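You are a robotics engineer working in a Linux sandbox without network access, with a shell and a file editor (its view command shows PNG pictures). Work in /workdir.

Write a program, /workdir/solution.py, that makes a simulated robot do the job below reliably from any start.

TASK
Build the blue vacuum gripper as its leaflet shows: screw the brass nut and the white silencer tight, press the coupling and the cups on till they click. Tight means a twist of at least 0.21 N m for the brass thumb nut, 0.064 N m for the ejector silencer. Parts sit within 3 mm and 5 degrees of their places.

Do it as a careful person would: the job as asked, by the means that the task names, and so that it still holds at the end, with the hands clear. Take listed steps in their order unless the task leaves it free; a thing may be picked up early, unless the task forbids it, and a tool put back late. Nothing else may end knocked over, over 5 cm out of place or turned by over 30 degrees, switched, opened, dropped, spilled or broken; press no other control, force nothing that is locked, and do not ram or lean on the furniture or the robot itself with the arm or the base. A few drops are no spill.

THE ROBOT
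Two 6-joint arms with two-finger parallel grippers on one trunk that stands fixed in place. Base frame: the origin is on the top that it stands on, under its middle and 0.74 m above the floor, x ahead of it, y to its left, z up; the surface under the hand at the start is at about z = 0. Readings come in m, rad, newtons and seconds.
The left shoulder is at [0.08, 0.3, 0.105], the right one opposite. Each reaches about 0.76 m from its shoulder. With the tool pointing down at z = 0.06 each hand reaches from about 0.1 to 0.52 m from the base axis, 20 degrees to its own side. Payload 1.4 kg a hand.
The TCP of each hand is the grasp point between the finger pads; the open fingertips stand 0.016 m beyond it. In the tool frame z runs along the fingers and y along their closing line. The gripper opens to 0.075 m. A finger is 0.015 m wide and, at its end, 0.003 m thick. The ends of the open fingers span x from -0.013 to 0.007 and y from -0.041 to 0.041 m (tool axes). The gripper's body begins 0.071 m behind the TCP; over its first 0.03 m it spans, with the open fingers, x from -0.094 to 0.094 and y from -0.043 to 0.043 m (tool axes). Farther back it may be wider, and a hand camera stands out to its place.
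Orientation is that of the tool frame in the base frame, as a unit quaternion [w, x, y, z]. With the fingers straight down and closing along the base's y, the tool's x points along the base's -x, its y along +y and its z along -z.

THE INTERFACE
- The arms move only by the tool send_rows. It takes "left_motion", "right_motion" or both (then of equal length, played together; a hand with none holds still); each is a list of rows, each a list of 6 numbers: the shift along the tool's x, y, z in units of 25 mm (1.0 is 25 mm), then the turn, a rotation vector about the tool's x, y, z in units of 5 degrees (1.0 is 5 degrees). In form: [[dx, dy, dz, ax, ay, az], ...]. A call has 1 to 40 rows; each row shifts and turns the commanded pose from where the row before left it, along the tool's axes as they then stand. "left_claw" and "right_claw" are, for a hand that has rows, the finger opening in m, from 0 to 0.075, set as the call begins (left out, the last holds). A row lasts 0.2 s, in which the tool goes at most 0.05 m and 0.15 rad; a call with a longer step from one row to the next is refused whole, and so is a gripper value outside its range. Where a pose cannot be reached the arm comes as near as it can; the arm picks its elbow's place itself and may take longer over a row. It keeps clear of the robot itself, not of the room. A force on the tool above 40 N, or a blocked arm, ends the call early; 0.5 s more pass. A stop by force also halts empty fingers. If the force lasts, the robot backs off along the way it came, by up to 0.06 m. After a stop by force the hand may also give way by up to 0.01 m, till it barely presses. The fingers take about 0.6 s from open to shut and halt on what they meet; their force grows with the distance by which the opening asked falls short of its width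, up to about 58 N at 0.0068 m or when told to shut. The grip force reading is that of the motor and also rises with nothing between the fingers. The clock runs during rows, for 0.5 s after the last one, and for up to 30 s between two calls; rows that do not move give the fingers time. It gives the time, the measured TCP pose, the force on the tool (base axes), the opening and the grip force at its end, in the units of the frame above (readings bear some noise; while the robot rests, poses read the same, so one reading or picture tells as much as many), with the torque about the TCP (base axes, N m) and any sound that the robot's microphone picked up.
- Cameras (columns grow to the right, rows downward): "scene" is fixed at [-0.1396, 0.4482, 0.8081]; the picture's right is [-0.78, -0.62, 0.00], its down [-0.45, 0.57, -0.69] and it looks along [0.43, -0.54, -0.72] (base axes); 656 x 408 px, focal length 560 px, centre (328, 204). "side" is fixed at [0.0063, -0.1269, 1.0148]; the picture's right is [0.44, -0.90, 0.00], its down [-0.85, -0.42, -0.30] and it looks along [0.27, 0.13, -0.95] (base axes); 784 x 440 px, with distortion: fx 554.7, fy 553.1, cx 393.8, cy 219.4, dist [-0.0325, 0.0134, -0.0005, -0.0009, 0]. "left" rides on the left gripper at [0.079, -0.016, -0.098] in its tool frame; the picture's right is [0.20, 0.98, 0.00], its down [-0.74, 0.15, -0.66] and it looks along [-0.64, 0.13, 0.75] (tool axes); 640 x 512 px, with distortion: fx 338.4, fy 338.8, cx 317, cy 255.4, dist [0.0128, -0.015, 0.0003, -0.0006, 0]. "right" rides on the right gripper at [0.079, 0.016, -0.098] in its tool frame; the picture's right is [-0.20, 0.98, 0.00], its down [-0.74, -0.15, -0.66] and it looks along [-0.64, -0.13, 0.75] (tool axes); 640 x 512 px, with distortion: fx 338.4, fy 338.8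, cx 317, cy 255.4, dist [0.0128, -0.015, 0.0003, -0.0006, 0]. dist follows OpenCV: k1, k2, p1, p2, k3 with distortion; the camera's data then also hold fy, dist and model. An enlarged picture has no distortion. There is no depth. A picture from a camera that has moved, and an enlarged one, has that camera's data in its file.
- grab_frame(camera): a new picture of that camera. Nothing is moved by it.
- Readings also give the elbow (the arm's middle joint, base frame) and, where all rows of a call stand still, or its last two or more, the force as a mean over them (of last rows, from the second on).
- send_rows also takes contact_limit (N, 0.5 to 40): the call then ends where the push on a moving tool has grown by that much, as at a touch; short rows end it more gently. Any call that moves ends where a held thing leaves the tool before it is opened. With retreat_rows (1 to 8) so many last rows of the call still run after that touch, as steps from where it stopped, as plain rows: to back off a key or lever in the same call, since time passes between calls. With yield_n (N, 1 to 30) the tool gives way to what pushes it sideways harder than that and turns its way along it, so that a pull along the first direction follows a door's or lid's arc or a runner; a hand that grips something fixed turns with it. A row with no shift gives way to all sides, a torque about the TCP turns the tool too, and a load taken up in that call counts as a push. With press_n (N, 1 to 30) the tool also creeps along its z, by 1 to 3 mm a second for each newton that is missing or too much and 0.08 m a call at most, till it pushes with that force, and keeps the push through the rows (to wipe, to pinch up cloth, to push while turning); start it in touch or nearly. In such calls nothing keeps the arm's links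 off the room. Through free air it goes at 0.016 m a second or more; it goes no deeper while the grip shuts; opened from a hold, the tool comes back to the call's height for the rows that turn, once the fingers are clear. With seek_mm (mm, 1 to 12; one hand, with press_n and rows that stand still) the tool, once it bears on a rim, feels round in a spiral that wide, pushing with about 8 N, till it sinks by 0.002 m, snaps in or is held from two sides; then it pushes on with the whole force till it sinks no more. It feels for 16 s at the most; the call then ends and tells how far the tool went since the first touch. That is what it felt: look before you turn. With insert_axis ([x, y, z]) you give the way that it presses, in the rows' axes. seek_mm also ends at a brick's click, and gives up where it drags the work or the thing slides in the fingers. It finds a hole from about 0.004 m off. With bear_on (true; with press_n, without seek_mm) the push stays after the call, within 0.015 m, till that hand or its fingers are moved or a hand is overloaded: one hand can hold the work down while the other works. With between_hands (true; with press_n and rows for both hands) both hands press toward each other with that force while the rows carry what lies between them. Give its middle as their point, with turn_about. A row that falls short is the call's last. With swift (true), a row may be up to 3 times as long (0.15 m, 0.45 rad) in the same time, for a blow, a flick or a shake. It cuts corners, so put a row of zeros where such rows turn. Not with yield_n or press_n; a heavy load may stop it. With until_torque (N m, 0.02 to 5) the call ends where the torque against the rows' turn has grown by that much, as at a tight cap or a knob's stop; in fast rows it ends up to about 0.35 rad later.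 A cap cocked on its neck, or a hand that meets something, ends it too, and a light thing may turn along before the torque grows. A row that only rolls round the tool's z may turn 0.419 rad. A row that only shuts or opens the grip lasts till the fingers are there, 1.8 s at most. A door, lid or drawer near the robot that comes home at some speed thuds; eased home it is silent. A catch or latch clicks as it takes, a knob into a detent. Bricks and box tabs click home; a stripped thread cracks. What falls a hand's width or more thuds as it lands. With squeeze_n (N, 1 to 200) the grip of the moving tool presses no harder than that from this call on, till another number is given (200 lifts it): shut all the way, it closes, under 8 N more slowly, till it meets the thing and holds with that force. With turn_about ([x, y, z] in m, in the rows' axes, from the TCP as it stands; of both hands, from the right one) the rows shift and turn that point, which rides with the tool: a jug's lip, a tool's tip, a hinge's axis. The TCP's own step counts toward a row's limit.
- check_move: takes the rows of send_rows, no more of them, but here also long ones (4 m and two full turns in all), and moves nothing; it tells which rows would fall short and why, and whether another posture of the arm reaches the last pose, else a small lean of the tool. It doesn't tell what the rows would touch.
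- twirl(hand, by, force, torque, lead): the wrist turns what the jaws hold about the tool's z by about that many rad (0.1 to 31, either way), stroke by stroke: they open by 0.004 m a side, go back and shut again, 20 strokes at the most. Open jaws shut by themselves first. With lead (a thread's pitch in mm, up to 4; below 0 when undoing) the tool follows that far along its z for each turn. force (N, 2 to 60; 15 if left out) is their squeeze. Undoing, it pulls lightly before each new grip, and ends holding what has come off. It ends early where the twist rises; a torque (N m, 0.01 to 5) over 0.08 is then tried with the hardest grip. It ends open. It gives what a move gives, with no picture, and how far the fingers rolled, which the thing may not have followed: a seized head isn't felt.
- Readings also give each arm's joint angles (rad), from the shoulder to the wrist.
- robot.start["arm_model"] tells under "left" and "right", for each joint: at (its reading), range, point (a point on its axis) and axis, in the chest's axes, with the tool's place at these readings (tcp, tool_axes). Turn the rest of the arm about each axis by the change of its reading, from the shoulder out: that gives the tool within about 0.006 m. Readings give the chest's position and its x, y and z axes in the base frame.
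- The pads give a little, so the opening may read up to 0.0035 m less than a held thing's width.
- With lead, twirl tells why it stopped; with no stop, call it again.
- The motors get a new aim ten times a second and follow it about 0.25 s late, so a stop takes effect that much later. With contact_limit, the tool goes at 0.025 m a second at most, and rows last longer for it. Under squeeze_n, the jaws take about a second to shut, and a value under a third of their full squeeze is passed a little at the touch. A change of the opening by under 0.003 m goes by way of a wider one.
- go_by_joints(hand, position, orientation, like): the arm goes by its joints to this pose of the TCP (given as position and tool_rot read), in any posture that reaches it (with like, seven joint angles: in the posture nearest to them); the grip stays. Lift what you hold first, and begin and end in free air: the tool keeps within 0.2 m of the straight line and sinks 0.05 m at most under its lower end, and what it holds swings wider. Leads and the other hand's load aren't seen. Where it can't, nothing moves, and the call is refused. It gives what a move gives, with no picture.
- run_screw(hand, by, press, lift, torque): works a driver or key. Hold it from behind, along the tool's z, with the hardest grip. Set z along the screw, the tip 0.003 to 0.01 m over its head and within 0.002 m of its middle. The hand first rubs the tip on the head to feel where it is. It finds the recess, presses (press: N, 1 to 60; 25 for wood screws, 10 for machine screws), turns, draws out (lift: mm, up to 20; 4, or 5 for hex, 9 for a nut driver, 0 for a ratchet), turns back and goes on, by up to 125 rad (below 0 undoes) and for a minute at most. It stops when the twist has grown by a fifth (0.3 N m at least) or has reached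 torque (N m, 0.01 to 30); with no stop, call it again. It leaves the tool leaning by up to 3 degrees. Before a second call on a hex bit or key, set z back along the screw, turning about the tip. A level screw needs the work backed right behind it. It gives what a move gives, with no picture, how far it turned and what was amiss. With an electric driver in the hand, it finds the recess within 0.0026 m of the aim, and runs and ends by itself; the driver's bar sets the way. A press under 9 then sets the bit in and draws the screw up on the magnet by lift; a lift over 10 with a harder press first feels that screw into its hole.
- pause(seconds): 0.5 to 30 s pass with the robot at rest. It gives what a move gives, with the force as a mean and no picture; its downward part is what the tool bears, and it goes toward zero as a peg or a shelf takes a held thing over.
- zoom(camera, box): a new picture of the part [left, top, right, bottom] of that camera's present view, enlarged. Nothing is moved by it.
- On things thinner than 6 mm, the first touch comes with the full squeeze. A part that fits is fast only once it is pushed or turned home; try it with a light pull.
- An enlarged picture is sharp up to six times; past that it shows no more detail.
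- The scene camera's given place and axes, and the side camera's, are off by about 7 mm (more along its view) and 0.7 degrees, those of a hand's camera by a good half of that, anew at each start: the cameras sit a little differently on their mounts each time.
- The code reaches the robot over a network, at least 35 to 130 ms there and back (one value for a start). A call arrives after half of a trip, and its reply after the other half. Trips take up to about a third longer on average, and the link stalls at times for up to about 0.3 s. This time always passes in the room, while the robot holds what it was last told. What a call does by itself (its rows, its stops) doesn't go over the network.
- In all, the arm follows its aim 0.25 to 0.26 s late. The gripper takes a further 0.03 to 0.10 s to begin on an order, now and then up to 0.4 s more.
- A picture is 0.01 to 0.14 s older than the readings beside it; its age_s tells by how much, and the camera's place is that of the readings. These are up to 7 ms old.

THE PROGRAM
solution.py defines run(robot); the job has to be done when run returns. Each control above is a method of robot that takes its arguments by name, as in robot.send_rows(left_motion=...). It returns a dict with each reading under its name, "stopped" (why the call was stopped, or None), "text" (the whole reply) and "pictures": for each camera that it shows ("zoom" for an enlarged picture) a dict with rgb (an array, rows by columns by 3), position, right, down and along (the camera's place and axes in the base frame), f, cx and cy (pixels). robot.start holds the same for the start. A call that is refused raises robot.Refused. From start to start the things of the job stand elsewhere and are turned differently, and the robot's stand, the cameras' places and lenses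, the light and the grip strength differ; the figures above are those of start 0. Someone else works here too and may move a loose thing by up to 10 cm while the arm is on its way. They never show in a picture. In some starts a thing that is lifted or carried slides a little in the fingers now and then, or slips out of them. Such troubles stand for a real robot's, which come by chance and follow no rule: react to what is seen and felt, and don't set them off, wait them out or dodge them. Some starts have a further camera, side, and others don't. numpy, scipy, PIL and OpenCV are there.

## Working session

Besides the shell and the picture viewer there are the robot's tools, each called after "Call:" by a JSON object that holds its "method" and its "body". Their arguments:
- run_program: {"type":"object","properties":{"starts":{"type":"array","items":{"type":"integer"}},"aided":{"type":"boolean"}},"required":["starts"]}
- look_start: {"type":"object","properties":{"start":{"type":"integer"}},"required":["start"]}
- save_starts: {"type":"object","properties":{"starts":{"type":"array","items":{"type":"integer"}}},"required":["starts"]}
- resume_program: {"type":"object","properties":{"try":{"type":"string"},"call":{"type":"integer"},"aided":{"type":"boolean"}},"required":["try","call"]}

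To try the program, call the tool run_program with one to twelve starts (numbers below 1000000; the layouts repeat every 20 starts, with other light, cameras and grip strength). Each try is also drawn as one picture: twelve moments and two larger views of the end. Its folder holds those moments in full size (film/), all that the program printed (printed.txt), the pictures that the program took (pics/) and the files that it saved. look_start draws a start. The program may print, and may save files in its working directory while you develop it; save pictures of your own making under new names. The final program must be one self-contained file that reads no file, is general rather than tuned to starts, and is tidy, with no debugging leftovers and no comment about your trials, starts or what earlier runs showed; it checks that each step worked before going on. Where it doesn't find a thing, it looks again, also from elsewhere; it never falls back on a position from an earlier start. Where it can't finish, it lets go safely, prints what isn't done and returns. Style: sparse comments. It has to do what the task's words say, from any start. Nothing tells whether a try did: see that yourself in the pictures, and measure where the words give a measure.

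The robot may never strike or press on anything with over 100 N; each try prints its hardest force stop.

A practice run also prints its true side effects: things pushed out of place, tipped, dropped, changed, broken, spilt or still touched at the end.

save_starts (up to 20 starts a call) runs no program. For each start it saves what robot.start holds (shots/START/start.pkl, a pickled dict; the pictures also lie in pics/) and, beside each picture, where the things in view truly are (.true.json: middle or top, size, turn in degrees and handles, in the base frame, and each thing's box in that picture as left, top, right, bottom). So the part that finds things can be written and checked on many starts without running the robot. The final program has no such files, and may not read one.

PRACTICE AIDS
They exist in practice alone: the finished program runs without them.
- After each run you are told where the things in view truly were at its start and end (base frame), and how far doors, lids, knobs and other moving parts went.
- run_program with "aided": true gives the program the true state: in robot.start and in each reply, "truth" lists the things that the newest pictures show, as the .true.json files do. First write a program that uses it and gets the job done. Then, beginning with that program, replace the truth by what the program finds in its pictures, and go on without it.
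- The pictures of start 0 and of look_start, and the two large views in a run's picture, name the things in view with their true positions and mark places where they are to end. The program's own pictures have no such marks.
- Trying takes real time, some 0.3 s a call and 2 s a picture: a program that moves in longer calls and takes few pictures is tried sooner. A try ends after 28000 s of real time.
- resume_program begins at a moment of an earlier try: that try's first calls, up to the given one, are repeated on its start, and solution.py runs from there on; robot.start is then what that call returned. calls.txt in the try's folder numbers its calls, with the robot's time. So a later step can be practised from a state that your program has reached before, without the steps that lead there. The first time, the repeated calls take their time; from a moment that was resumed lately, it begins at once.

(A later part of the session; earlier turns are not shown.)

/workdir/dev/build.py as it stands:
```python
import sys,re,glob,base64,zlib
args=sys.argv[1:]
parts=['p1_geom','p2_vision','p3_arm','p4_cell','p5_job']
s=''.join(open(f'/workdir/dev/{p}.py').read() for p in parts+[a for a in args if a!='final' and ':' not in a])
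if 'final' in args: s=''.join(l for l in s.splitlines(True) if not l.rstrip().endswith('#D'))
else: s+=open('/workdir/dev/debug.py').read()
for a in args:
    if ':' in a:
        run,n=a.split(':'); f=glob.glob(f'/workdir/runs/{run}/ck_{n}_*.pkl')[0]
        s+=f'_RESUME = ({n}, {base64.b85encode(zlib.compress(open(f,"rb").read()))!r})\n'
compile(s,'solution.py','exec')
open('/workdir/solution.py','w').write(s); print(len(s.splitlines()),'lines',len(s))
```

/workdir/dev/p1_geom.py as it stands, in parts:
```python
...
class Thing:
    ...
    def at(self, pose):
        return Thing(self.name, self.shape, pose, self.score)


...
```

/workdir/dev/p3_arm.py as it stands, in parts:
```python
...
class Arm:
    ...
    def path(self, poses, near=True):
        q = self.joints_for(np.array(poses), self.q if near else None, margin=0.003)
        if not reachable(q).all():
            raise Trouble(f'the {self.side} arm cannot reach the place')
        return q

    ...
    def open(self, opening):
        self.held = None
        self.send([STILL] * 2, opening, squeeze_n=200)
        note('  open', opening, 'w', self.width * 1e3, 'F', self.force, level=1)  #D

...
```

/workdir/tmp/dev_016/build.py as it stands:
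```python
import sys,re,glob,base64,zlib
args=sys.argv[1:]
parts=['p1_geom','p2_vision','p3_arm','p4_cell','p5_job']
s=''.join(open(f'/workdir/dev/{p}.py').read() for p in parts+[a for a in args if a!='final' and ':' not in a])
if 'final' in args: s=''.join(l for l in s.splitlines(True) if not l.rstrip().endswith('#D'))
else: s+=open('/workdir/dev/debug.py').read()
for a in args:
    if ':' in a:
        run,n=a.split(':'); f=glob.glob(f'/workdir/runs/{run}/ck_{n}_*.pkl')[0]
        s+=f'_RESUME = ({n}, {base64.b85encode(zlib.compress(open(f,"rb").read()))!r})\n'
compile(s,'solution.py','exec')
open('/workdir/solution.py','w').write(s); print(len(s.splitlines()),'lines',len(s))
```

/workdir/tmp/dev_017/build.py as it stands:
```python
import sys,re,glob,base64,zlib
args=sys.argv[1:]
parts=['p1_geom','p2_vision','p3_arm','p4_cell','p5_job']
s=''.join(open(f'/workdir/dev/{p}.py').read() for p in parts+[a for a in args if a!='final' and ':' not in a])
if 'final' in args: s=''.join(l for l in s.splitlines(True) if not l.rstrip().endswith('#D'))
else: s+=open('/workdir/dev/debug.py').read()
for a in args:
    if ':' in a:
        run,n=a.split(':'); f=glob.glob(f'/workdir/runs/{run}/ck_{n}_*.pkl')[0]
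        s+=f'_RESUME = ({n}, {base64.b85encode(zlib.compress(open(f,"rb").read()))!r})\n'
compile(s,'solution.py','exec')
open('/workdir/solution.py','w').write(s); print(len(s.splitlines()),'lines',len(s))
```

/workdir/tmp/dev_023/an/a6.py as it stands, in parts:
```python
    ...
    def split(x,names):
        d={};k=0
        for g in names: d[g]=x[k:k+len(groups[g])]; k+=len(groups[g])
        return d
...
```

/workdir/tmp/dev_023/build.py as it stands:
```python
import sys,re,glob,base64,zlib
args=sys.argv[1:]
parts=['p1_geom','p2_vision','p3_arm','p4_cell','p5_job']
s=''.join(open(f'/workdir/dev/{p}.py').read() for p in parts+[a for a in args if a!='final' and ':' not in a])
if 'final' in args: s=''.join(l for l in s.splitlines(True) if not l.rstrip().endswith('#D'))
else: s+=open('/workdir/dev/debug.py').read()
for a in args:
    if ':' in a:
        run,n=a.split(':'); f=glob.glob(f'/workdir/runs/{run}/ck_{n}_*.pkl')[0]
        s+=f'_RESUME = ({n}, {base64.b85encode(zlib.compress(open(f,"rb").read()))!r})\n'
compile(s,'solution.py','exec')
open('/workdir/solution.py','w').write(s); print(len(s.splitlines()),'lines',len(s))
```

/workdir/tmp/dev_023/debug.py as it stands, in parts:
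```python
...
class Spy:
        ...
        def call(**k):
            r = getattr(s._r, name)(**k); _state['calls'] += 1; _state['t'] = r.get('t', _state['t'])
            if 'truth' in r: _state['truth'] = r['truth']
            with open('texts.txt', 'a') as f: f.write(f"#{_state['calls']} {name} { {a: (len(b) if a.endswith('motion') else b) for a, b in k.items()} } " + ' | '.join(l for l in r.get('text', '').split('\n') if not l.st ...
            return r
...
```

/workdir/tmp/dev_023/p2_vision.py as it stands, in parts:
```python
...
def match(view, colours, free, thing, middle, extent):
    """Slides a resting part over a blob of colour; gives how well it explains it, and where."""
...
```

```bash
cd /workdir; grep -v '^  ' runs/027_start9/log.txt | awk -F'[][ ]' '$2>100 && $2<610' | grep -vE 'body |MARK|align|seen-nom|peck|press' | cut -c1-210 | head -90
```

```text
[102 #46] held stem [np.float64(0.9)] 66 [ 0.7  0.1 37.5]mm [ 0.2  0.1 -0.2 -4.6 -0.4 -0. ] axis [ 8.5 -4.6]
[110 #51] TROUBLE the held thing left the tool
[115 #54] observe right 233 ['rac0', 'cup0', 'cup0', 'ste0', 'sil0', 'cup0', 'cup0', 'cou0', 'ste0', 'nut0', 'ste0', 'pla0']
[120 #56] observe right 185 ['rac0', 'cup0', 'cup0', 'ste0', 'sil0', 'cup0', 'cup0', 'cou0', 'ste0', 'nut0', 'ste0', 'pla0']
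[131 #59] observe left 148 ['rac0', 'cup0', 'cup0', 'ste0', 'sil0', 'cup0', 'cup0', 'cou0', 'ste0', 'nut0', 'ste0', 'pla0']
[137 #61] observe left 121 ['rac0', 'cup0', 'cup0', 'ste0', 'sil0', 'cup0', 'cup0', 'cou0', 'ste0', 'nut0', 'ste0', 'pla0', 'ste0']
[137 #61] PLAN stem direct [443.   57.4  23.5]mm left 4.8 tilt 10 None
[142 #63] part stem [np.float64(0.77), np.float64(0.14)] 112 [440.3  58.8  -2.9]mm [-2.7  1.4 -2.9  5.3  6.7  0. ]
[142 #64] observe left 120 ['rac0', 'cup0', 'cup0', 'ste0', 'sil0', 'cup0', 'cup0', 'cou0', 'ste0', 'nut0', 'ste0', 'pla0']
[158 #68] in tool [ 0.2 -0.1 -3.1 -4.9 -0.  -0.1]
[161 #71] held stem [np.float64(0.81)] 73 [ 8.1  0.2 38.2]mm [ 0.8  0.2  0.  -1.6  1.2  0.3] axis [-178.2   -1.6]
[165 #75] held stem [np.float64(0.8)] 70 [ 8.   0.2 38.3]mm [-0.09 -0.    0.16  0.35 -0.53 -0.06] axis [-177.7   -1.3]
[168 #77] held stem [np.float64(0.83)] 73 [ 8.   0.2 38.4]mm [-0.04  0.01  0.03 -0.19  0.65  0.03] axis [-178.4   -1.5]
[178 #84] INSPECT stem [0.88 0.9  0.85 0.45] 119 height -0.562 was 0
[189 #87] observe right 92 ['rac0', 'cup0', 'cup0', 'sil0', 'cup0', 'cup0', 'cou0', 'ste0', 'nut0', 'ste0', 'pla0']
[195 #89] observe right 76 ['rac0', 'cup0', 'cup0', 'sil0', 'cup0', 'cup0', 'cou0', 'ste0', 'nut0', 'ste0', 'pla0']
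[201 #91] observe right 64 ['rac0', 'cup0', 'cup0', 'sil0', 'cup0', 'cup0', 'cou0', 'ste0', 'nut0', 'ste0', 'pla0']
[213 #94] observe left 56 ['rac0', 'cup0', 'cup0', 'sil0', 'cup0', 'cup0', 'cou0', 'ste0', 'nut0', 'ste0', 'pla0']
[222 #97] observe right 49 ['rac0', 'cup0', 'cup0', 'sil0', 'cup0', 'cup0', 'cou0', 'ste0', 'nut0', 'ste0', 'pla0']
[227 #99] observe right 44 ['rac0', 'cup0', 'cup0', 'sil0', 'cup0', 'cup0', 'cou0', 'ste0', 'nut0', 'ste0', 'pla0']
[231 #101] observe right 40 ['rac0', 'cup0', 'cup0', 'sil0', 'cup0', 'cup0', 'cou0', 'ste0', 'nut0', 'ste0', 'pla0']
[244 #104] observe left 35 ['rac0', 'cup0', 'cup0', 'sil0', 'cup0', 'cup0', 'cou0', 'ste0', 'nut0', 'ste0', 'pla0']
[249 #106] observe left 32 ['rac0', 'cup0', 'cup0', 'sil0', 'cup0', 'cup0', 'cou0', 'ste0', 'nut0', 'ste0', 'pla0', 'ste0']
[249 #106] PLAN stem direct [ 423.2 -187.3   23.5]mm right 3.5 tilt 0 None
[261 #109] part stem [np.float64(0.06), np.float64(0.1)] 9 [ 425.5 -182.8    3.7]mm [ 2.2  4.6  3.7 -0.1 -0.   0. ]
[261 #110] observe right 32 ['rac0', 'cup0', 'cup0', 'sil0', 'cup0', 'cup0', 'cou0', 'ste0', 'nut0', 'ste0', 'pla0']
[261 #110] TROUBLE the stem is not where it was seen
[265 #112] observe right 133 ['rac0', 'cup0', 'cup0', 'sil0', 'cup0', 'cup0', 'cou0', 'ste0', 'nut0', 'ste0', 'pla0']
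[269 #114] observe right 75 ['rac0', 'cup0', 'cup0', 'sil0', 'cup0', 'cup0', 'cou0', 'ste0', 'nut0', 'ste0', 'pla0']
[274 #116] observe right 56 ['rac0', 'cup0', 'cup0', 'sil0', 'cup0', 'cup0', 'cou0', 'ste0', 'nut0', 'ste0', 'pla0']
[279 #118] observe right 48 ['rac0', 'cup0', 'cup0', 'sil0', 'cup0', 'cup0', 'cou0', 'ste0', 'nut0', 'ste0', 'pla0']
[282 #120] observe right 44 ['rac0', 'cup0', 'cup0', 'sil0', 'cup0', 'cup0', 'cou0', 'ste0', 'nut0', 'ste0', 'pla0']
[294 #123] observe left 38 ['rac0', 'cup0', 'cup0', 'sil0', 'cup0', 'cup0', 'cou0', 'ste0', 'nut0', 'ste0', 'pla0']
[305 #126] observe right 35 ['rac0', 'cup0', 'cup0', 'sil0', 'cup0', 'cup0', 'cou0', 'ste0', 'nut0', 'ste0', 'pla0']
[313 #129] observe left 32 ['rac0', 'cup0', 'cup0', 'sil0', 'cup0', 'cup0', 'cou0', 'ste0', 'nut0', 'ste0', 'pla0']
[320 #132] observe right 29 ['rac0', 'cup0', 'cup0', 'sil0', 'cup0', 'cup0', 'cou0', 'ste0', 'nut0', 'ste0', 'pla0']
[328 #135] observe left 28 ['rac0', 'cup0', 'cup0', 'sil0', 'cup0', 'cup0', 'cou0', 'ste0', 'nut0', 'ste0', 'pla0']
[339 #138] observe right 25 ['rac0', 'cup0', 'cup0', 'sil0', 'cup0', 'cup0', 'cou0', 'ste0', 'nut0', 'ste0', 'pla0', 'ste0']
[339 #138] PLAN stem direct [ 431.3 -134.3   23.5]mm right 3.6 tilt 0 None
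[344 #140] part stem [np.float64(0.0), np.float64(0.0)] 0 [ 426.5 -132.8    0.3]mm [-4.8  1.5  0.3  0.  -0.  -0. ]
[344 #141] observe right 25 ['rac0', 'cup0', 'cup0', 'sil0', 'cup0', 'cup0', 'cou0', 'ste0', 'nut0', 'ste0', 'pla0']
[344 #141] TROUBLE the stem is not where it was seen
[351 #143] observe right 117 ['rac0', 'cup0', 'cup0', 'sil0', 'cup0', 'cup0', 'cou0', 'ste0', 'nut0', 'ste0', 'pla0']
[355 #145] observe right 82 ['rac0', 'cup0', 'cup0', 'sil0', 'cup0', 'cup0', 'cou0', 'ste0', 'nut0', 'ste0', 'pla0', 'ste0']
[355 #145] PLAN stem direct [ 391.6 -189.9   23.5]mm right 3.6 tilt 0 None
[358 #147] part stem [np.float64(0.0), np.float64(0.0)] 0 [ 387.5 -192.7   -0. ]mm [-4.2 -2.7 -0.  -0.  -0.   0. ]
[358 #148] observe right 81 ['rac0', 'cup0', 'cup0', 'sil0', 'cup0', 'cup0', 'cou0', 'ste0', 'nut0', 'ste0', 'pla0']
[358 #148] TROUBLE the stem is not where it was seen
[362 #150] observe right 131 ['rac0', 'cup0', 'cup0', 'sil0', 'cup0', 'cup0', 'cou0', 'ste0', 'nut0', 'ste0', 'pla0']
[368 #152] observe right 95 ['rac0', 'cup0', 'cup0', 'sil0', 'cup0', 'cup0', 'cou0', 'ste0', 'nut0', 'ste0', 'pla0']
[372 #154] observe right 67 ['rac0', 'cup0', 'cup0', 'sil0', 'cup0', 'cup0', 'cou0', 'ste0', 'nut0', 'ste0', 'pla0']
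[376 #156] observe right 52 ['rac0', 'cup0', 'cup0', 'sil0', 'cup0', 'cup0', 'cou0', 'ste0', 'nut0', 'ste0', 'pla0']
[387 #159] observe left 46 ['rac0', 'cup0', 'cup0', 'sil0', 'cup0', 'cup0', 'cou0', 'ste0', 'nut0', 'ste0', 'pla0']
[393 #161] observe left 40 ['rac0', 'cup0', 'cup0', 'sil0', 'cup0', 'cup0', 'cou0', 'ste0', 'nut0', 'ste0', 'pla0', 'ste0']
[393 #161] PLAN stem direct [209.7  25.8  23.5]mm right 3.8 tilt 0 None
[406 #164] part stem [np.float64(0.88), np.float64(0.25)] 123 [209.5  23.7   1.6]mm [-0.3 -2.1  1.6 -4.8  9.3  0. ]
[406 #165] observe right 39 ['rac0', 'cup0', 'cup0', 'sil0', 'cup0', 'cup0', 'cou0', 'ste1', 'nut0', 'ste0', 'pla0', 'ste0']
[411 #167] in tool [-0.4 -0.5  0.3  4.2 -0.1  2.2]
[414 #170] held stem [np.float64(0.24), np.float64(0.92), np.float64(0.69), np.float64(0.77), np.float64(0.84)] 54 [-1.4  0.1 38.5]mm [-1.9  0.1 -0.8 -2.7 -6.3 -0. ] axis [ 6.5 -2.7]
[423 #174] held stem [np.float64(0.88)] 53 [-1.3  0.  38.5]mm [ 0.08 -0.02  0.01  1.37 -0.1   0.01] axis [ 6.6 -1.3]
[426 #176] held stem [np.float64(0.88)] 53 [-1.2 -0.  38.4]mm [ 0.2 -0.  -0.1  0.4  1.9  0. ] axis [ 4.7 -1. ]
[435 #182] INSPECT stem [0.81 0.49 0.81 0.49] 110 height -0.284 was 0.815
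[435 #182] PLAN stem direct [ 412.6 -211.1   23.5]mm right 3.3 tilt 0 None
[439 #185] part stem [np.float64(0.0), np.float64(0.0)] 0 [ 414.2 -206.5    1.6]mm [ 1.6  4.6  1.6  0.   0.  -0. ]
[439 #186] observe right 38 ['rac0', 'cup0', 'cup0', 'sil0', 'cup0', 'cup0', 'cou0', 'nut0', 'ste0', 'pla0']
[439 #186] TROUBLE the stem is not where it was seen
[445 #188] observe right 122 ['rac0', 'cup0', 'cup0', 'sil0', 'cup0', 'cup0', 'cou0', 'nut0', 'ste0', 'pla0']
[449 #190] observe right 78 ['rac0', 'cup0', 'cup0', 'sil0', 'cup0', 'cup0', 'cou0', 'nut0', 'ste0', 'pla0']
[452 #192] observe right 63 ['rac0', 'cup0', 'cup0', 'sil0', 'cup0', 'cup0', 'cou0', 'nut0', 'ste0', 'pla0']
[458 #194] observe right 51 ['rac0', 'cup0', 'cup0', 'sil0', 'cup0', 'cup0', 'cou0', 'nut0', 'ste0', 'pla0']
[463 #196] observe right 43 ['rac0', 'cup0', 'cup0', 'sil0', 'cup0', 'cup0', 'cou0', 'nut0', 'ste0', 'pla0']
[475 #199] observe left 36 ['rac0', 'cup0', 'cup0', 'sil0', 'cup0', 'cup0', 'cou0', 'nut0', 'ste0', 'pla0', 'ste0']
[475 #199] PLAN stem direct [ 361.2 -230.9   23.5]mm right 3.3 tilt 0 None
[485 #202] part stem [np.float64(0.0), np.float64(0.0)] 0 [ 361.2 -234.3    1.3]mm [ 0.  -3.4  1.3  0.   0.   0. ]
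[485 #203] observe right 36 ['rac0', 'cup0', 'cup0', 'sil0', 'cup0', 'cup0', 'cou0', 'nut0', 'ste0', 'pla0', 'ste0']
[485 #203] TROUBLE the stem is not where it was seen
[485 #203] PLAN stem direct [ 399.2 -115.5   23.5]mm right 4.1 tilt 0 None
[490 #206] part stem [np.float64(0.02), np.float64(0.0)] 2 [ 395.9 -111.3   -3.6]mm [-3.3  4.2 -3.6 -0.1  0.1  0. ]
[490 #207] observe right 252 ['rac0', 'cup0', 'cup0', 'sil0', 'cup0', 'cup0', 'cou0', 'nut0', 'ste0', 'pla0']
[490 #207] TROUBLE the stem is not where it was seen
[494 #209] observe right 179 ['rac0', 'cup0', 'cup0', 'sil0', 'cup0', 'cup0', 'cou0', 'nut0', 'ste0', 'pla0']
[501 #211] observe right 129 ['rac0', 'cup0', 'cup0', 'sil0', 'cup0', 'cup0', 'cou0', 'nut0', 'ste0', 'pla0']
[505 #213] observe right 94 ['rac0', 'cup0', 'cup0', 'sil0', 'cup0', 'cup0', 'cou0', 'nut0', 'ste0', 'pla0']
[513 #215] observe right 75 ['rac0', 'cup0', 'cup0', 'sil0', 'cup0', 'cup0', 'cou0', 'nut0', 'ste0', 'pla0']
[518 #217] observe right 65 ['rac0', 'cup0', 'cup0', 'sil0', 'cup0', 'cup0', 'cou0', 'nut0', 'ste0', 'pla0']
[528 #221] observe left 54 ['rac0', 'cup0', 'cup0', 'sil0', 'cup0', 'cup0', 'cou0', 'nut0', 'ste0', 'pla0', 'ste0']
[528 #221] PLAN stem direct [ 386.1 -226.9   23.5]mm right 3.4 tilt 0 None
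[541 #224] part stem [np.float64(0.0), np.float64(0.0)] 0 [ 384.6 -222.5    3. ]mm [-1.5  4.5  3.  -0.1 -0.1  0. ]
[541 #225] observe right 53 ['rac0', 'cup0', 'cup0', 'sil0', 'cup0', 'cup0', 'cou0', 'nut0', 'ste0', 'pla0']
[541 #225] TROUBLE the stem is not where it was seen
```

```bash
cd /workdir; ls runs/027_start9/ | head -5; ls runs/027_start9/*.jpg | sed 's/.*\///' | sed -n 25,75p | tr '\n' ' '; cat dev/sheet.py; cat dev/an/off.py
```

```text
calls.txt
ck_110_stem.pkl
ck_141_stem.pkl
ck_148_stem.pkl
ck_182_stem.pkl
v025_observe.jpg v026_part.jpg v027_observe.jpg v028_held.jpg v029_held.jpg v030_body.jpg v031_held.jpg v032_body.jpg v033_body.jpg v034_fitted.jpg v035_observe.jpg v036_observe.jpg v037_observe.jpg v038_observe.jpg v039_observe.jpg v040_observe.jpg v041_observe.jpg v042_observe.jpg v043_observe.jpg v044_part.jpg v045_observe.jpg v046_observe.jpg v047_observe.jpg v048_observe.jpg v049_observe.jpg v050_observe.jpg v051_observe.jpg v052_observe.jpg v053_observe.jpg v054_observe.jpg v055_observe.jpg v056_observe.jpg v057_part.jpg v058_observe.jpg v059_observe.jpg v060_observe.jpg v061_part.jpg v062_observe.jpg v063_observe.jpg v064_observe.jpg v065_observe.jpg v066_observe.jpg v067_observe.jpg v068_observe.jpg v069_part.jpg v070_observe.jpg v071_held.jpg v072_held.jpg v073_body.jpg v074_held.jpg v075_body.jpg import sys,glob,cv2,numpy as np
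d=sys.argv[1]; pat=sys.argv[2]; n=int(sys.argv[3]) if len(sys.argv)>3 else 4; w=int(sys.argv[4]) if len(sys.argv)>4 else 480
fs=sorted(glob.glob(f'/workdir/runs/{d}/v*.jpg'))
if pat[0].isdigit():
    keep=set()
    for p in pat.split(','):
        a=p.split('-'); keep|=set(range(int(a[0]),int(a[-1])+1))
    fs=[f for f in fs if int(f.split('/')[-1][1:4]) in keep]
else: fs=[f for f in fs if any(p in f.split('/')[-1] for p in pat.split(','))]
ims=[cv2.resize(cv2.imread(f),(w,int(w*.8)),interpolation=cv2.INTER_AREA) for f in fs[:30]]
while len(ims)%n: ims.append(0*ims[0])
cv2.imwrite('/tmp/v.png',np.vstack([np.hstack(ims[k:k+n]) for k in range(0,len(ims),n)])); print(len(fs))
import pickle,os,sys,glob,cv2,numpy as np
os.chdir('/tmp')
exec(open('/workdir/solution.py').read())
KEEP=False
def load(run,n):
    f=glob.glob(f'/workdir/runs/{run}/v{n:03d}_*.pkl')[0]
    d,pose,things,others=pickle.load(open(f,'rb'))
    d=dict(d); d['rgb']=cv2.imdecode(d['png'],1)
    v=View(d,pose)
    fing=[Thing('finger',Block(c),p) for n_,p,c in others if n_=='finger']
    return v,things,fing
def draw(v,things,others=(),z=1,box=None,joined=False):
    im=(255*(v.pic['rgb'][:,:,::-1]/255.)**.7).astype(np.uint8).copy()
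    im=cv2.resize(im,None,fx=z,fy=z,interpolation=cv2.INTER_CUBIC)
    P=[]
    for g in ([things] if joined else [[t] for t in things]):
        for p in outline(v,g,others)[1]:
            P.append(p); cv2.circle(im,tuple((((p+.5)*z-.5)*8).round().astype(int).tolist()),10,(0,0,255),-1,16,3)
    if box and P:
        c=((np.min(P,0)+np.max(P,0))/2*z); im=cv2.getRectSubPix(im,(box,box),tuple(c.tolist()))
    return im
def sheet(ims,n):
    while len(ims)%n: ims.append(0*ims[0])
    cv2.imwrite('/tmp/v.png',np.vstack([np.hstack(ims[k:k+n]) for k in range(0,len(ims),n)]))
def ck(run,n):
    return _load(open(glob.glob(f"/workdir/runs/{run}/ck_{n}_*.pkl")[0],"rb").read(),None)
def fit_shape(make,p0,steps,cases,rounds=4):
    """cases: (view, pose, others, spread)"""
    p=np.array(p0,float); poses=[c[1] for c in cases]
    def score(p,keep=False):
        sh=make(p); tot=0
        for i,(v,_,o,sp) in enumerate(cases):
            f=fit_pose([v],[Thing('x',sh,poses[i])],o,0,sp,0.8*MM)
            if keep: poses[i]=f.pose
            _,px,nr=outline(v,[Thing('x',sh,f.pose)],o)
            c=norm(sample(v.signal,(px+nr)[None])-sample(v.signal,(px-nr)[None]))[0]
            tot+=(c/(c+.7)).mean()
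        return tot/len(cases)
    best=score(p,True)
    for r in range(rounds):
        for k,s in enumerate(steps):
            for d in (1,-1):
                while s:
                    q=p.copy(); q[k]+=d*s/(1+r)
                    sc=score(q)
                    if sc>best+1e-4: p=q; best=max(sc,score(p,True))
                    else: break
        print(r,round(best,3),np.round(p,2).tolist(),flush=True)
    return p,poses
_ck=ck
def ck(run,n):
    j=_ck(run,n)
    if not hasattr(j,'leaflet'):
        j.leaflet=Leaflet()
        for f in sorted(glob.glob(f'/workdir/runs/{run}/v*_observe.pkl'))[:12]:
            v=load(run,int(f.split('/')[-1][1:4]))[0]; j.leaflet.observe(v,j.body,v.colours()['mat'])
    if not hasattr(j,'barred'): j.barred=[]
    return j

_ck2=ck
def ck(run,n):
    j=_ck2(run,n)
    for a in j.arms: a.camera_middle=np.array([86, 16 * a.inward, -106]) * MM
    return j
```

```bash
cd /workdir; python dev/sheet.py 027_start9 43,45,46,47,56,58,60,62,63 3 640
```

```text
9
```

View /tmp/v.png

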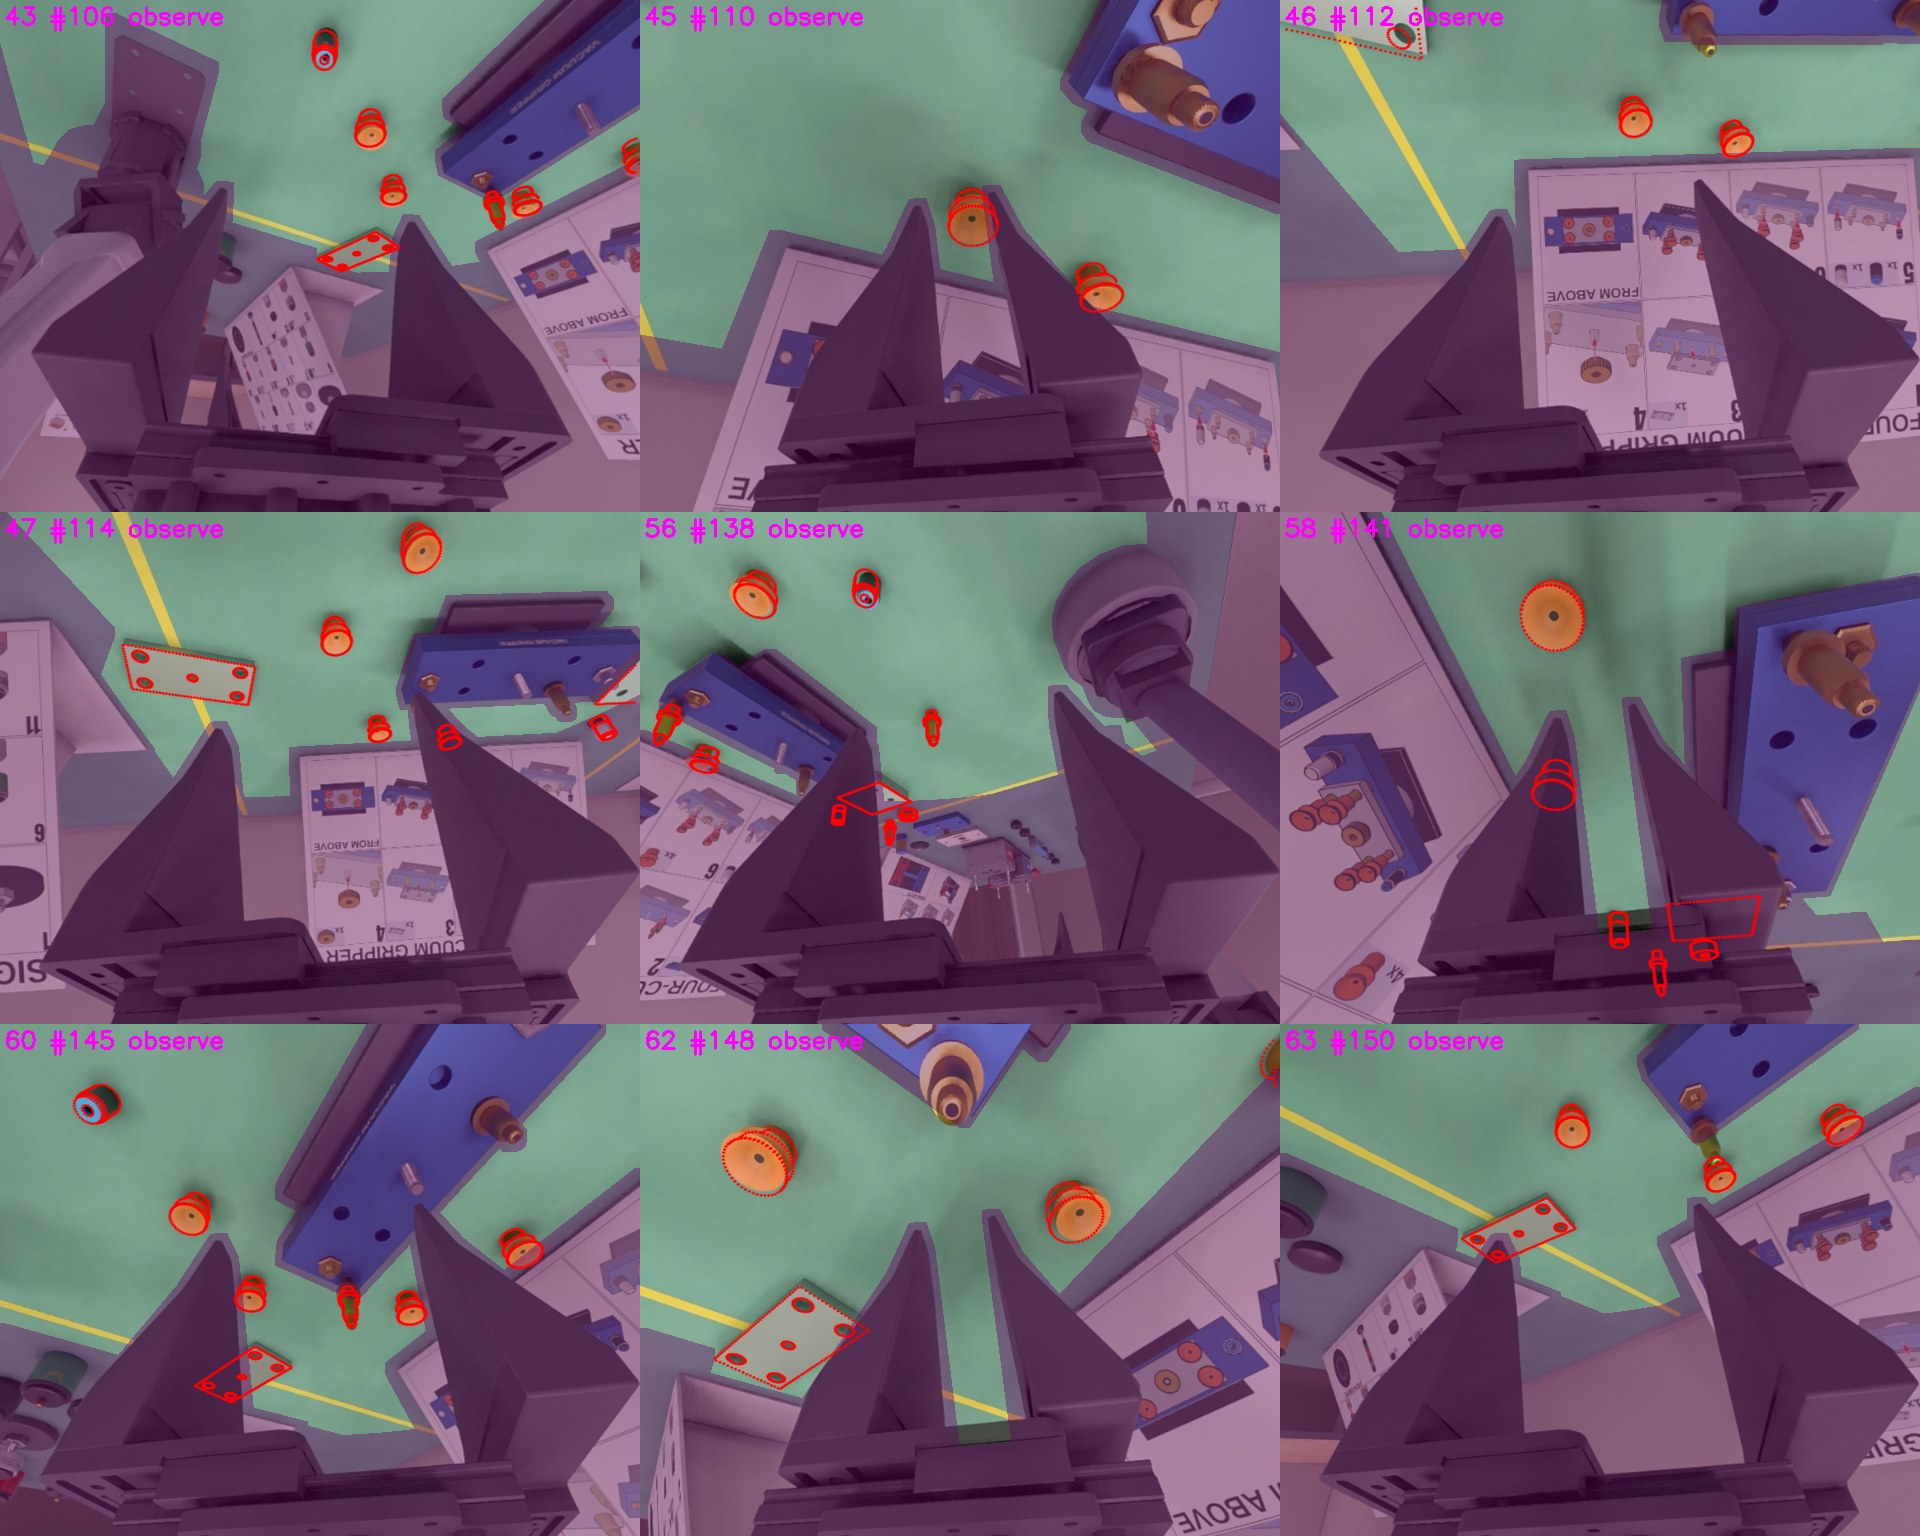

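```bash
cd /workdir; cat > /tmp/pv.py <<'E'
import sys,glob,cv2,numpy as np,re
# args: run:call pairs -> first observe picture at/after that call
ims=[]
for a in sys.argv[2:]:
    s,n=a.split(':'); f=glob.glob(f'/workdir/runs/{s}/v{int(n):03d}_*.jpg')[0]; ims.append(cv2.imread(f))
n=int(sys.argv[1])
ims=[cv2.resize(i,(640,512)) for i in ims]
while len(ims)%n: ims.append(0*ims[0])
cv2.imwrite('/tmp/v.png',np.vstack([np.hstack(ims[k:k+n]) for k in range(0,len(ims),n)]))
E
cat > dev/an/idx.py <<'E'
import sys,re
# picture number for log lines between two call numbers
run,a,b=sys.argv[1],int(sys.argv[2]),int(sys.argv[3]); n=0
for l in open(f'/workdir/runs/{run}/log.txt'):
    m=re.match(r'\[(\d+) #(\d+)\] (\w+)',l)
    if not m: continue
    c,t=int(m[2]),m[3]
    if a<=c<=b and t in ('observe','part','PLAN','TROUBLE','DROP','INSPECT','held'): print(l[:int(sys.argv[4]) if len(sys.argv)>4 else 130].rstrip().replace('np.float64',''))
E
python - <<'E'
import glob,os
for s,calls in ((0,(403,420)),(6,(218,240)),(7,(145,162)),(7,(337,350)),(7,(471,490))):
    fs=sorted(glob.glob(f'/workdir/runs/027_start{s}/v*.jpg'))
    cks=[(os.path.getmtime(f),f) for f in glob.glob(f'/workdir/runs/027_start{s}/ck_*')]
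    print(s,len(fs))
E
python dev/an/idx.py 027_start6 216 240; python dev/an/idx.py 027_start7 141 152; ls runs/027_start6/pics | head -3; sed -n 1,3p runs/027_start6/calls.txt
```

```text
0 258
6 233
7 267
7 267
7 267
[476 #216] DROP plate [ 300.1 -150.3  105.5]mm body [ 288.9 -106.8   44.6]mm
[481 #218] TROUBLE the held thing left the tool
[485 #221] observe right 212 ['rac0', 'cou0', 'sil0', 'cup0', 'cup0', 'cup0', 'cup0', 'nut0', 'pla0']
[485 #221] PLAN plate direct [391.8 -67.2   4.5]mm right 5.9 tilt 0 None
[493 #224] part plate [(0.06)] 14 [387.3 -66.5   0.9]mm [-4.5  0.8  0.9  0.4  0.  42.5]
[493 #225] observe right 194 ['rac0', 'cou0', 'sil0', 'cup0', 'cup0', 'cup0', 'cup0', 'nut0']
[493 #225] TROUBLE the plate is not where it was seen
[498 #228] observe right 204 ['rac0', 'cou0', 'sil0', 'cup0', 'cup0', 'cup0', 'cup0', 'nut0']
[504 #230] observe right 165 ['rac0', 'cou0', 'sil0', 'cup0', 'cup0', 'cup0', 'cup0', 'nut0']
[508 #232] observe right 137 ['rac0', 'cou0', 'sil0', 'cup0', 'cup0', 'cup0', 'cup0', 'nut0']
[512 #234] observe right 102 ['rac0', 'cou0', 'sil0', 'cup0', 'cup0', 'cup0', 'cup0', 'nut0']
[518 #236] observe right 85 ['rac0', 'cou0', 'sil0', 'cup0', 'cup0', 'cup0', 'cup0', 'nut0', 'pla0']
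[518 #236] PLAN plate direct [ 413.8 -242.1    4.5]mm right 6.4 tilt 0 None
[526 #239] part plate [(0.06)] 14 [ 410.8 -239.1    2.2]mm [-3.   3.   2.2  0.1  0.   7.9]
[526 #240] observe right 84 ['rac0', 'cou0', 'sil0', 'cup0', 'cup0', 'cup0', 'cup0', 'nut0']
[526 #240] TROUBLE the plate is not where it was seen
[231 #141] DROP plate [ 324.6 -218.   105.3]mm body [ 290.4 -155.    44.5]mm
[238 #145] TROUBLE the held thing left the tool
[242 #148] observe right 347 ['sil0', 'cup0', 'cup0', 'cou0', 'rac0', 'cup0', 'cup0', 'nut0', 'pla0']
[242 #148] TROUBLE no hand can take the plate
[250 #150] observe right 282 ['sil0', 'cup0', 'cup0', 'cou0', 'rac0', 'cup0', 'cup0', 'nut0', 'pla0']
[250 #150] TROUBLE no hand can take the plate
[257 #152] observe right 227 ['sil0', 'cup0', 'cup0', 'cou0', 'rac0', 'cup0', 'cup0', 'nut0', 'pla0']
[257 #152] TROUBLE no hand can take the plate
000_left.json
000_left.png
000_right.json
1 1.6 s send_rows
2 3.1 s send_rows
3 4.7 s send_rows
```

```bash
cd /workdir; cat > dev/at.py <<'E'
# at.py cols run:call[,call..] ... -> sheet of the pictures taken at those calls
import sys,re,glob,cv2,numpy as np
TAG={'observe':'observe','part':'part','held':'held','body':'body','INSPECT':'fitted'}
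def index(run):
    out={}; k={}
    for l in open(f'/workdir/runs/{run}/log.txt'):
        m=re.match(r'\[(\d+) #(\d+)\] (\w+)',l)
        if m and m[3] in TAG:
            t=TAG[m[3]]; fs=sorted(glob.glob(f'/workdir/runs/{run}/v*_{t}.jpg')); i=k.get(t,0); k[t]=i+1
            if i<len(fs): out.setdefault(int(m[2]),fs[i])
    return out
if __name__=='__main__':
    ims=[]
    for a in sys.argv[2:]:
        run,calls=a.split(':'); ix=index(run)
        for c in calls.split(','):
            c=min((k for k in ix if k>=int(c))); ims.append(cv2.resize(cv2.imread(ix[c]),(640,512)))
    n=int(sys.argv[1])
    while len(ims)%n: ims.append(0*ims[0])
    cv2.imwrite('/tmp/v.png',np.vstack([np.hstack(ims[k:k+n]) for k in range(0,len(ims),n)]))
E
python dev/at.py 3 027_start6:221,228,230,236,240 027_start7:148,150,152,154
```

```text
(no output)
```

View /tmp/v.png

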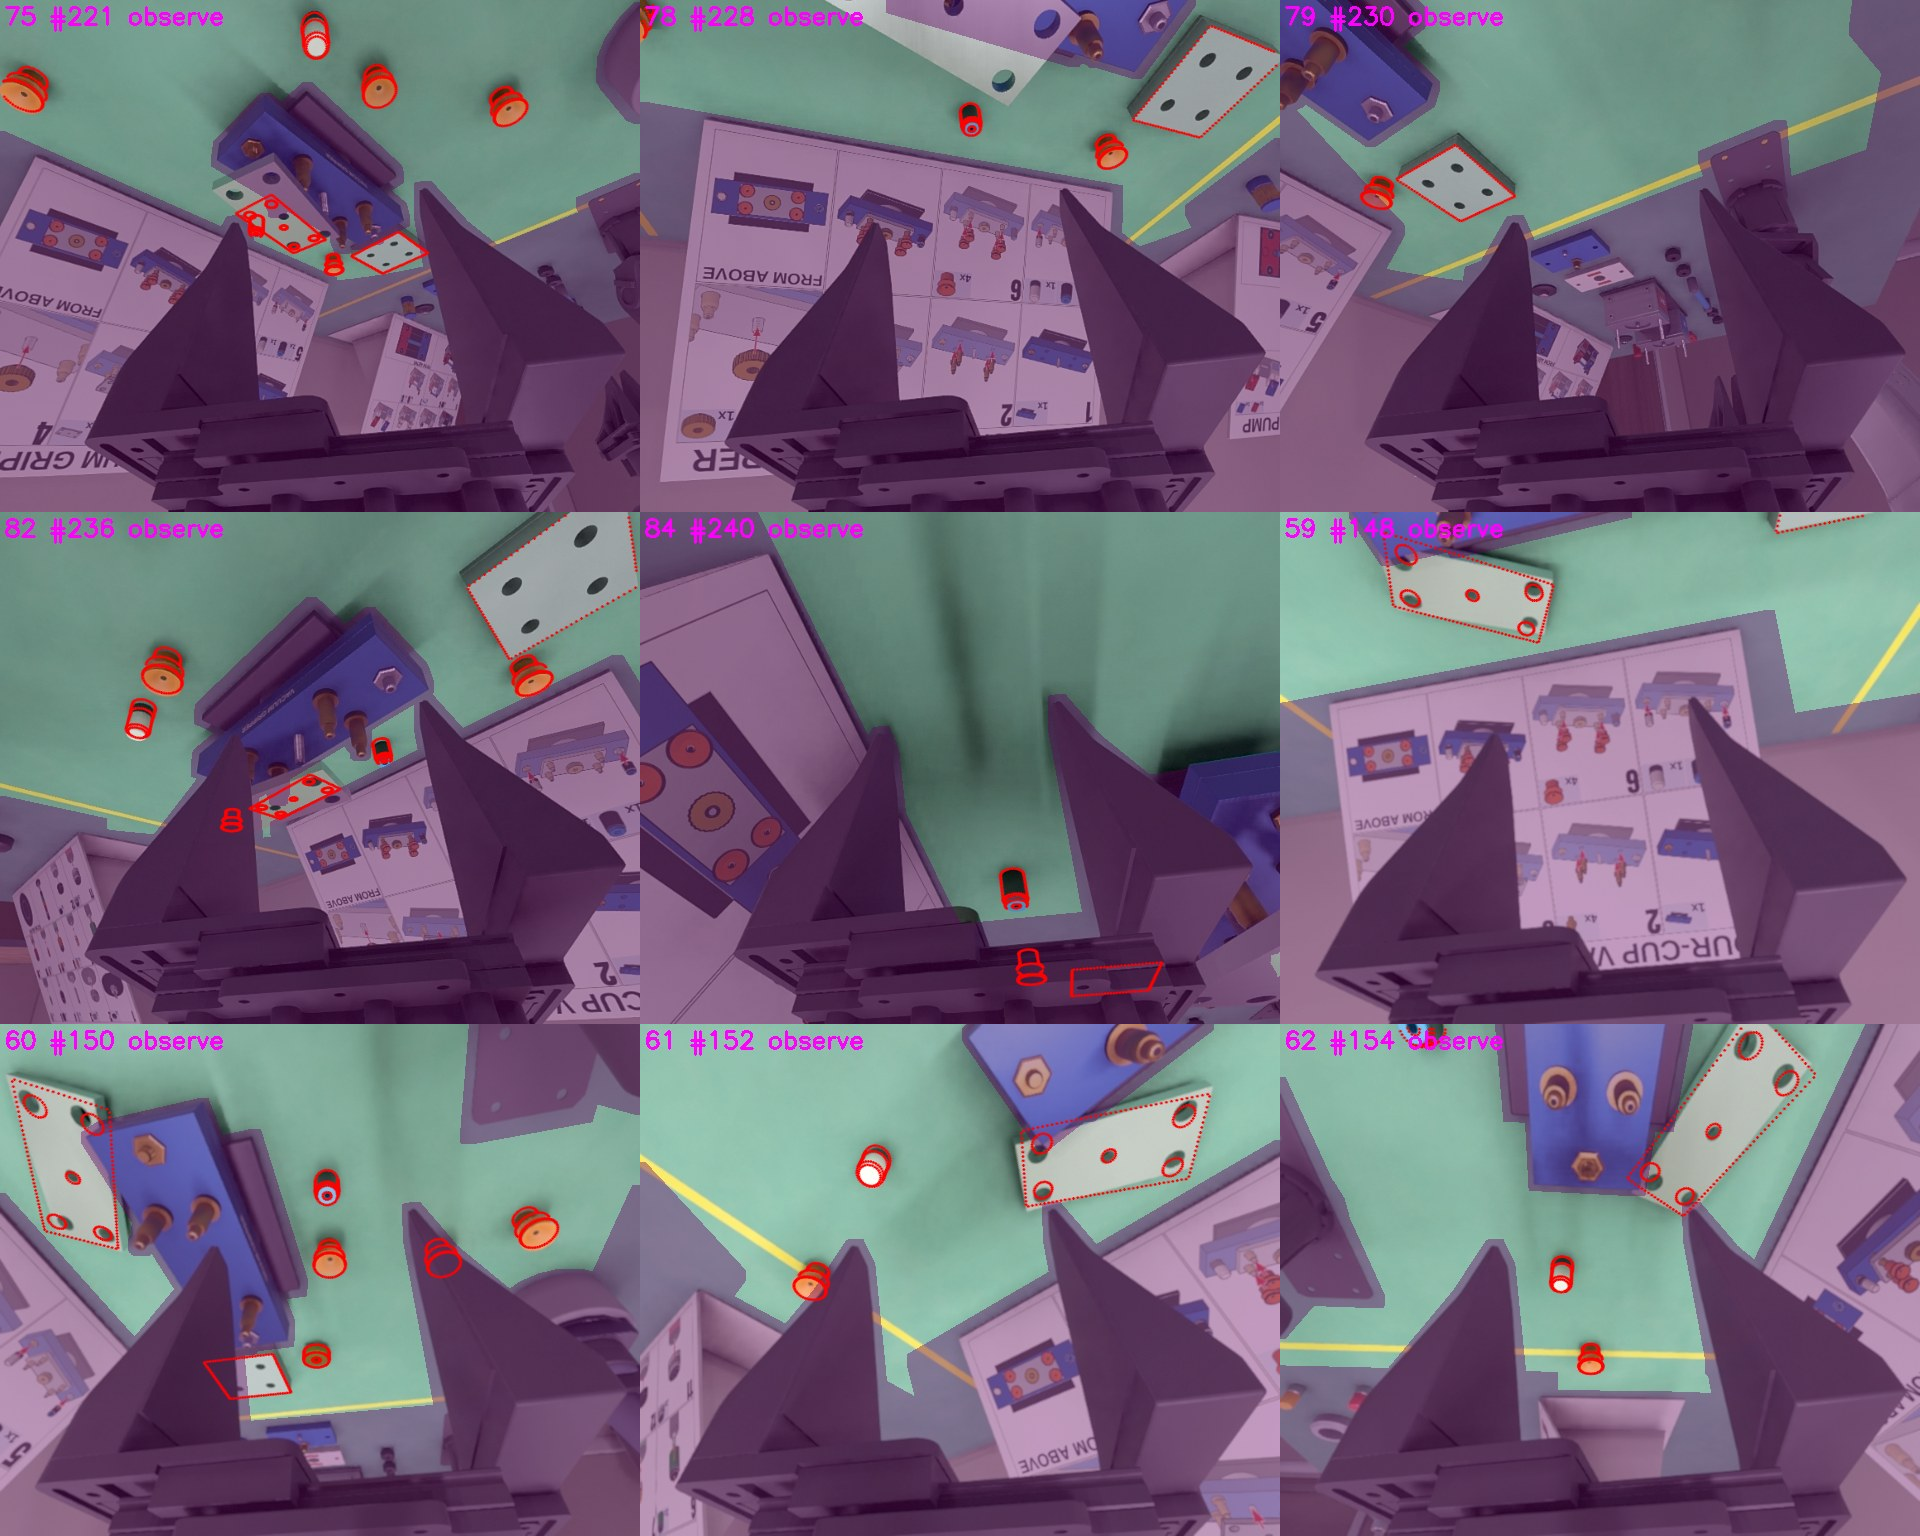

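```bash
cd /workdir; python dev/build.py; grep -c DROP solution.py; for r in 023 024 025 026 027; do for d in runs/${r}_*; do echo $d $(stat -c %y $d/pics/000_left.png | cut -c12-19) $(stat -c %y $d/log.txt | cut -c12-19) $(tail -1 $d/log.txt | cut -c1-40); done; done
```

```text
2046 lines 104121
0
runs/023_start33 00:00:00 23:35:01 [813 #412] cpu 126
runs/023_start40 00:00:00 23:35:01 [779 #424] cpu 131
runs/023_start41 00:00:00 23:41:05 [1082 #510] cpu 184
runs/023_start45 00:00:00 23:35:07 [784 #414] cpu 116
runs/023_start52 00:00:00 23:32:14 [767 #327] cpu 194
runs/023_start63 00:00:00 23:20:13 [301 #130] cpu 109
runs/024_start12 00:00:00 00:25:02 [217 #4407] cpu 43.3
runs/025_start3 00:00:00 01:06:12 [543 #3790] cpu 25.2
runs/026_start34 00:00:00 01:50:19 [864 #431] cpu 136
runs/026_start35 00:00:00 01:49:46 [852 #421] cpu 133
runs/026_start36 00:00:00 01:45:52 [717 #392] cpu 120
runs/026_start39 00:00:00 01:47:10 [757 #413] cpu 123
runs/026_start72 00:00:00 01:50:37 [884 #440] cpu 142
runs/026_start83 00:00:00 01:51:49 [911 #465] cpu 193
runs/027_start0 00:00:00 02:39:22 [1717 #754] cpu 448
runs/027_start1 00:00:00 02:58:28 [2208 #960] cpu 445
runs/027_start4 00:00:00 02:18:41 [788 #448] cpu 151
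runs/027_start6 00:00:00 02:32:46 [1390 #636] cpu 380
runs/027_start7 00:00:00 02:38:50 [1738 #704] cpu 485
runs/027_start9 00:00:00 02:38:25 [1629 #797] cpu 394
```

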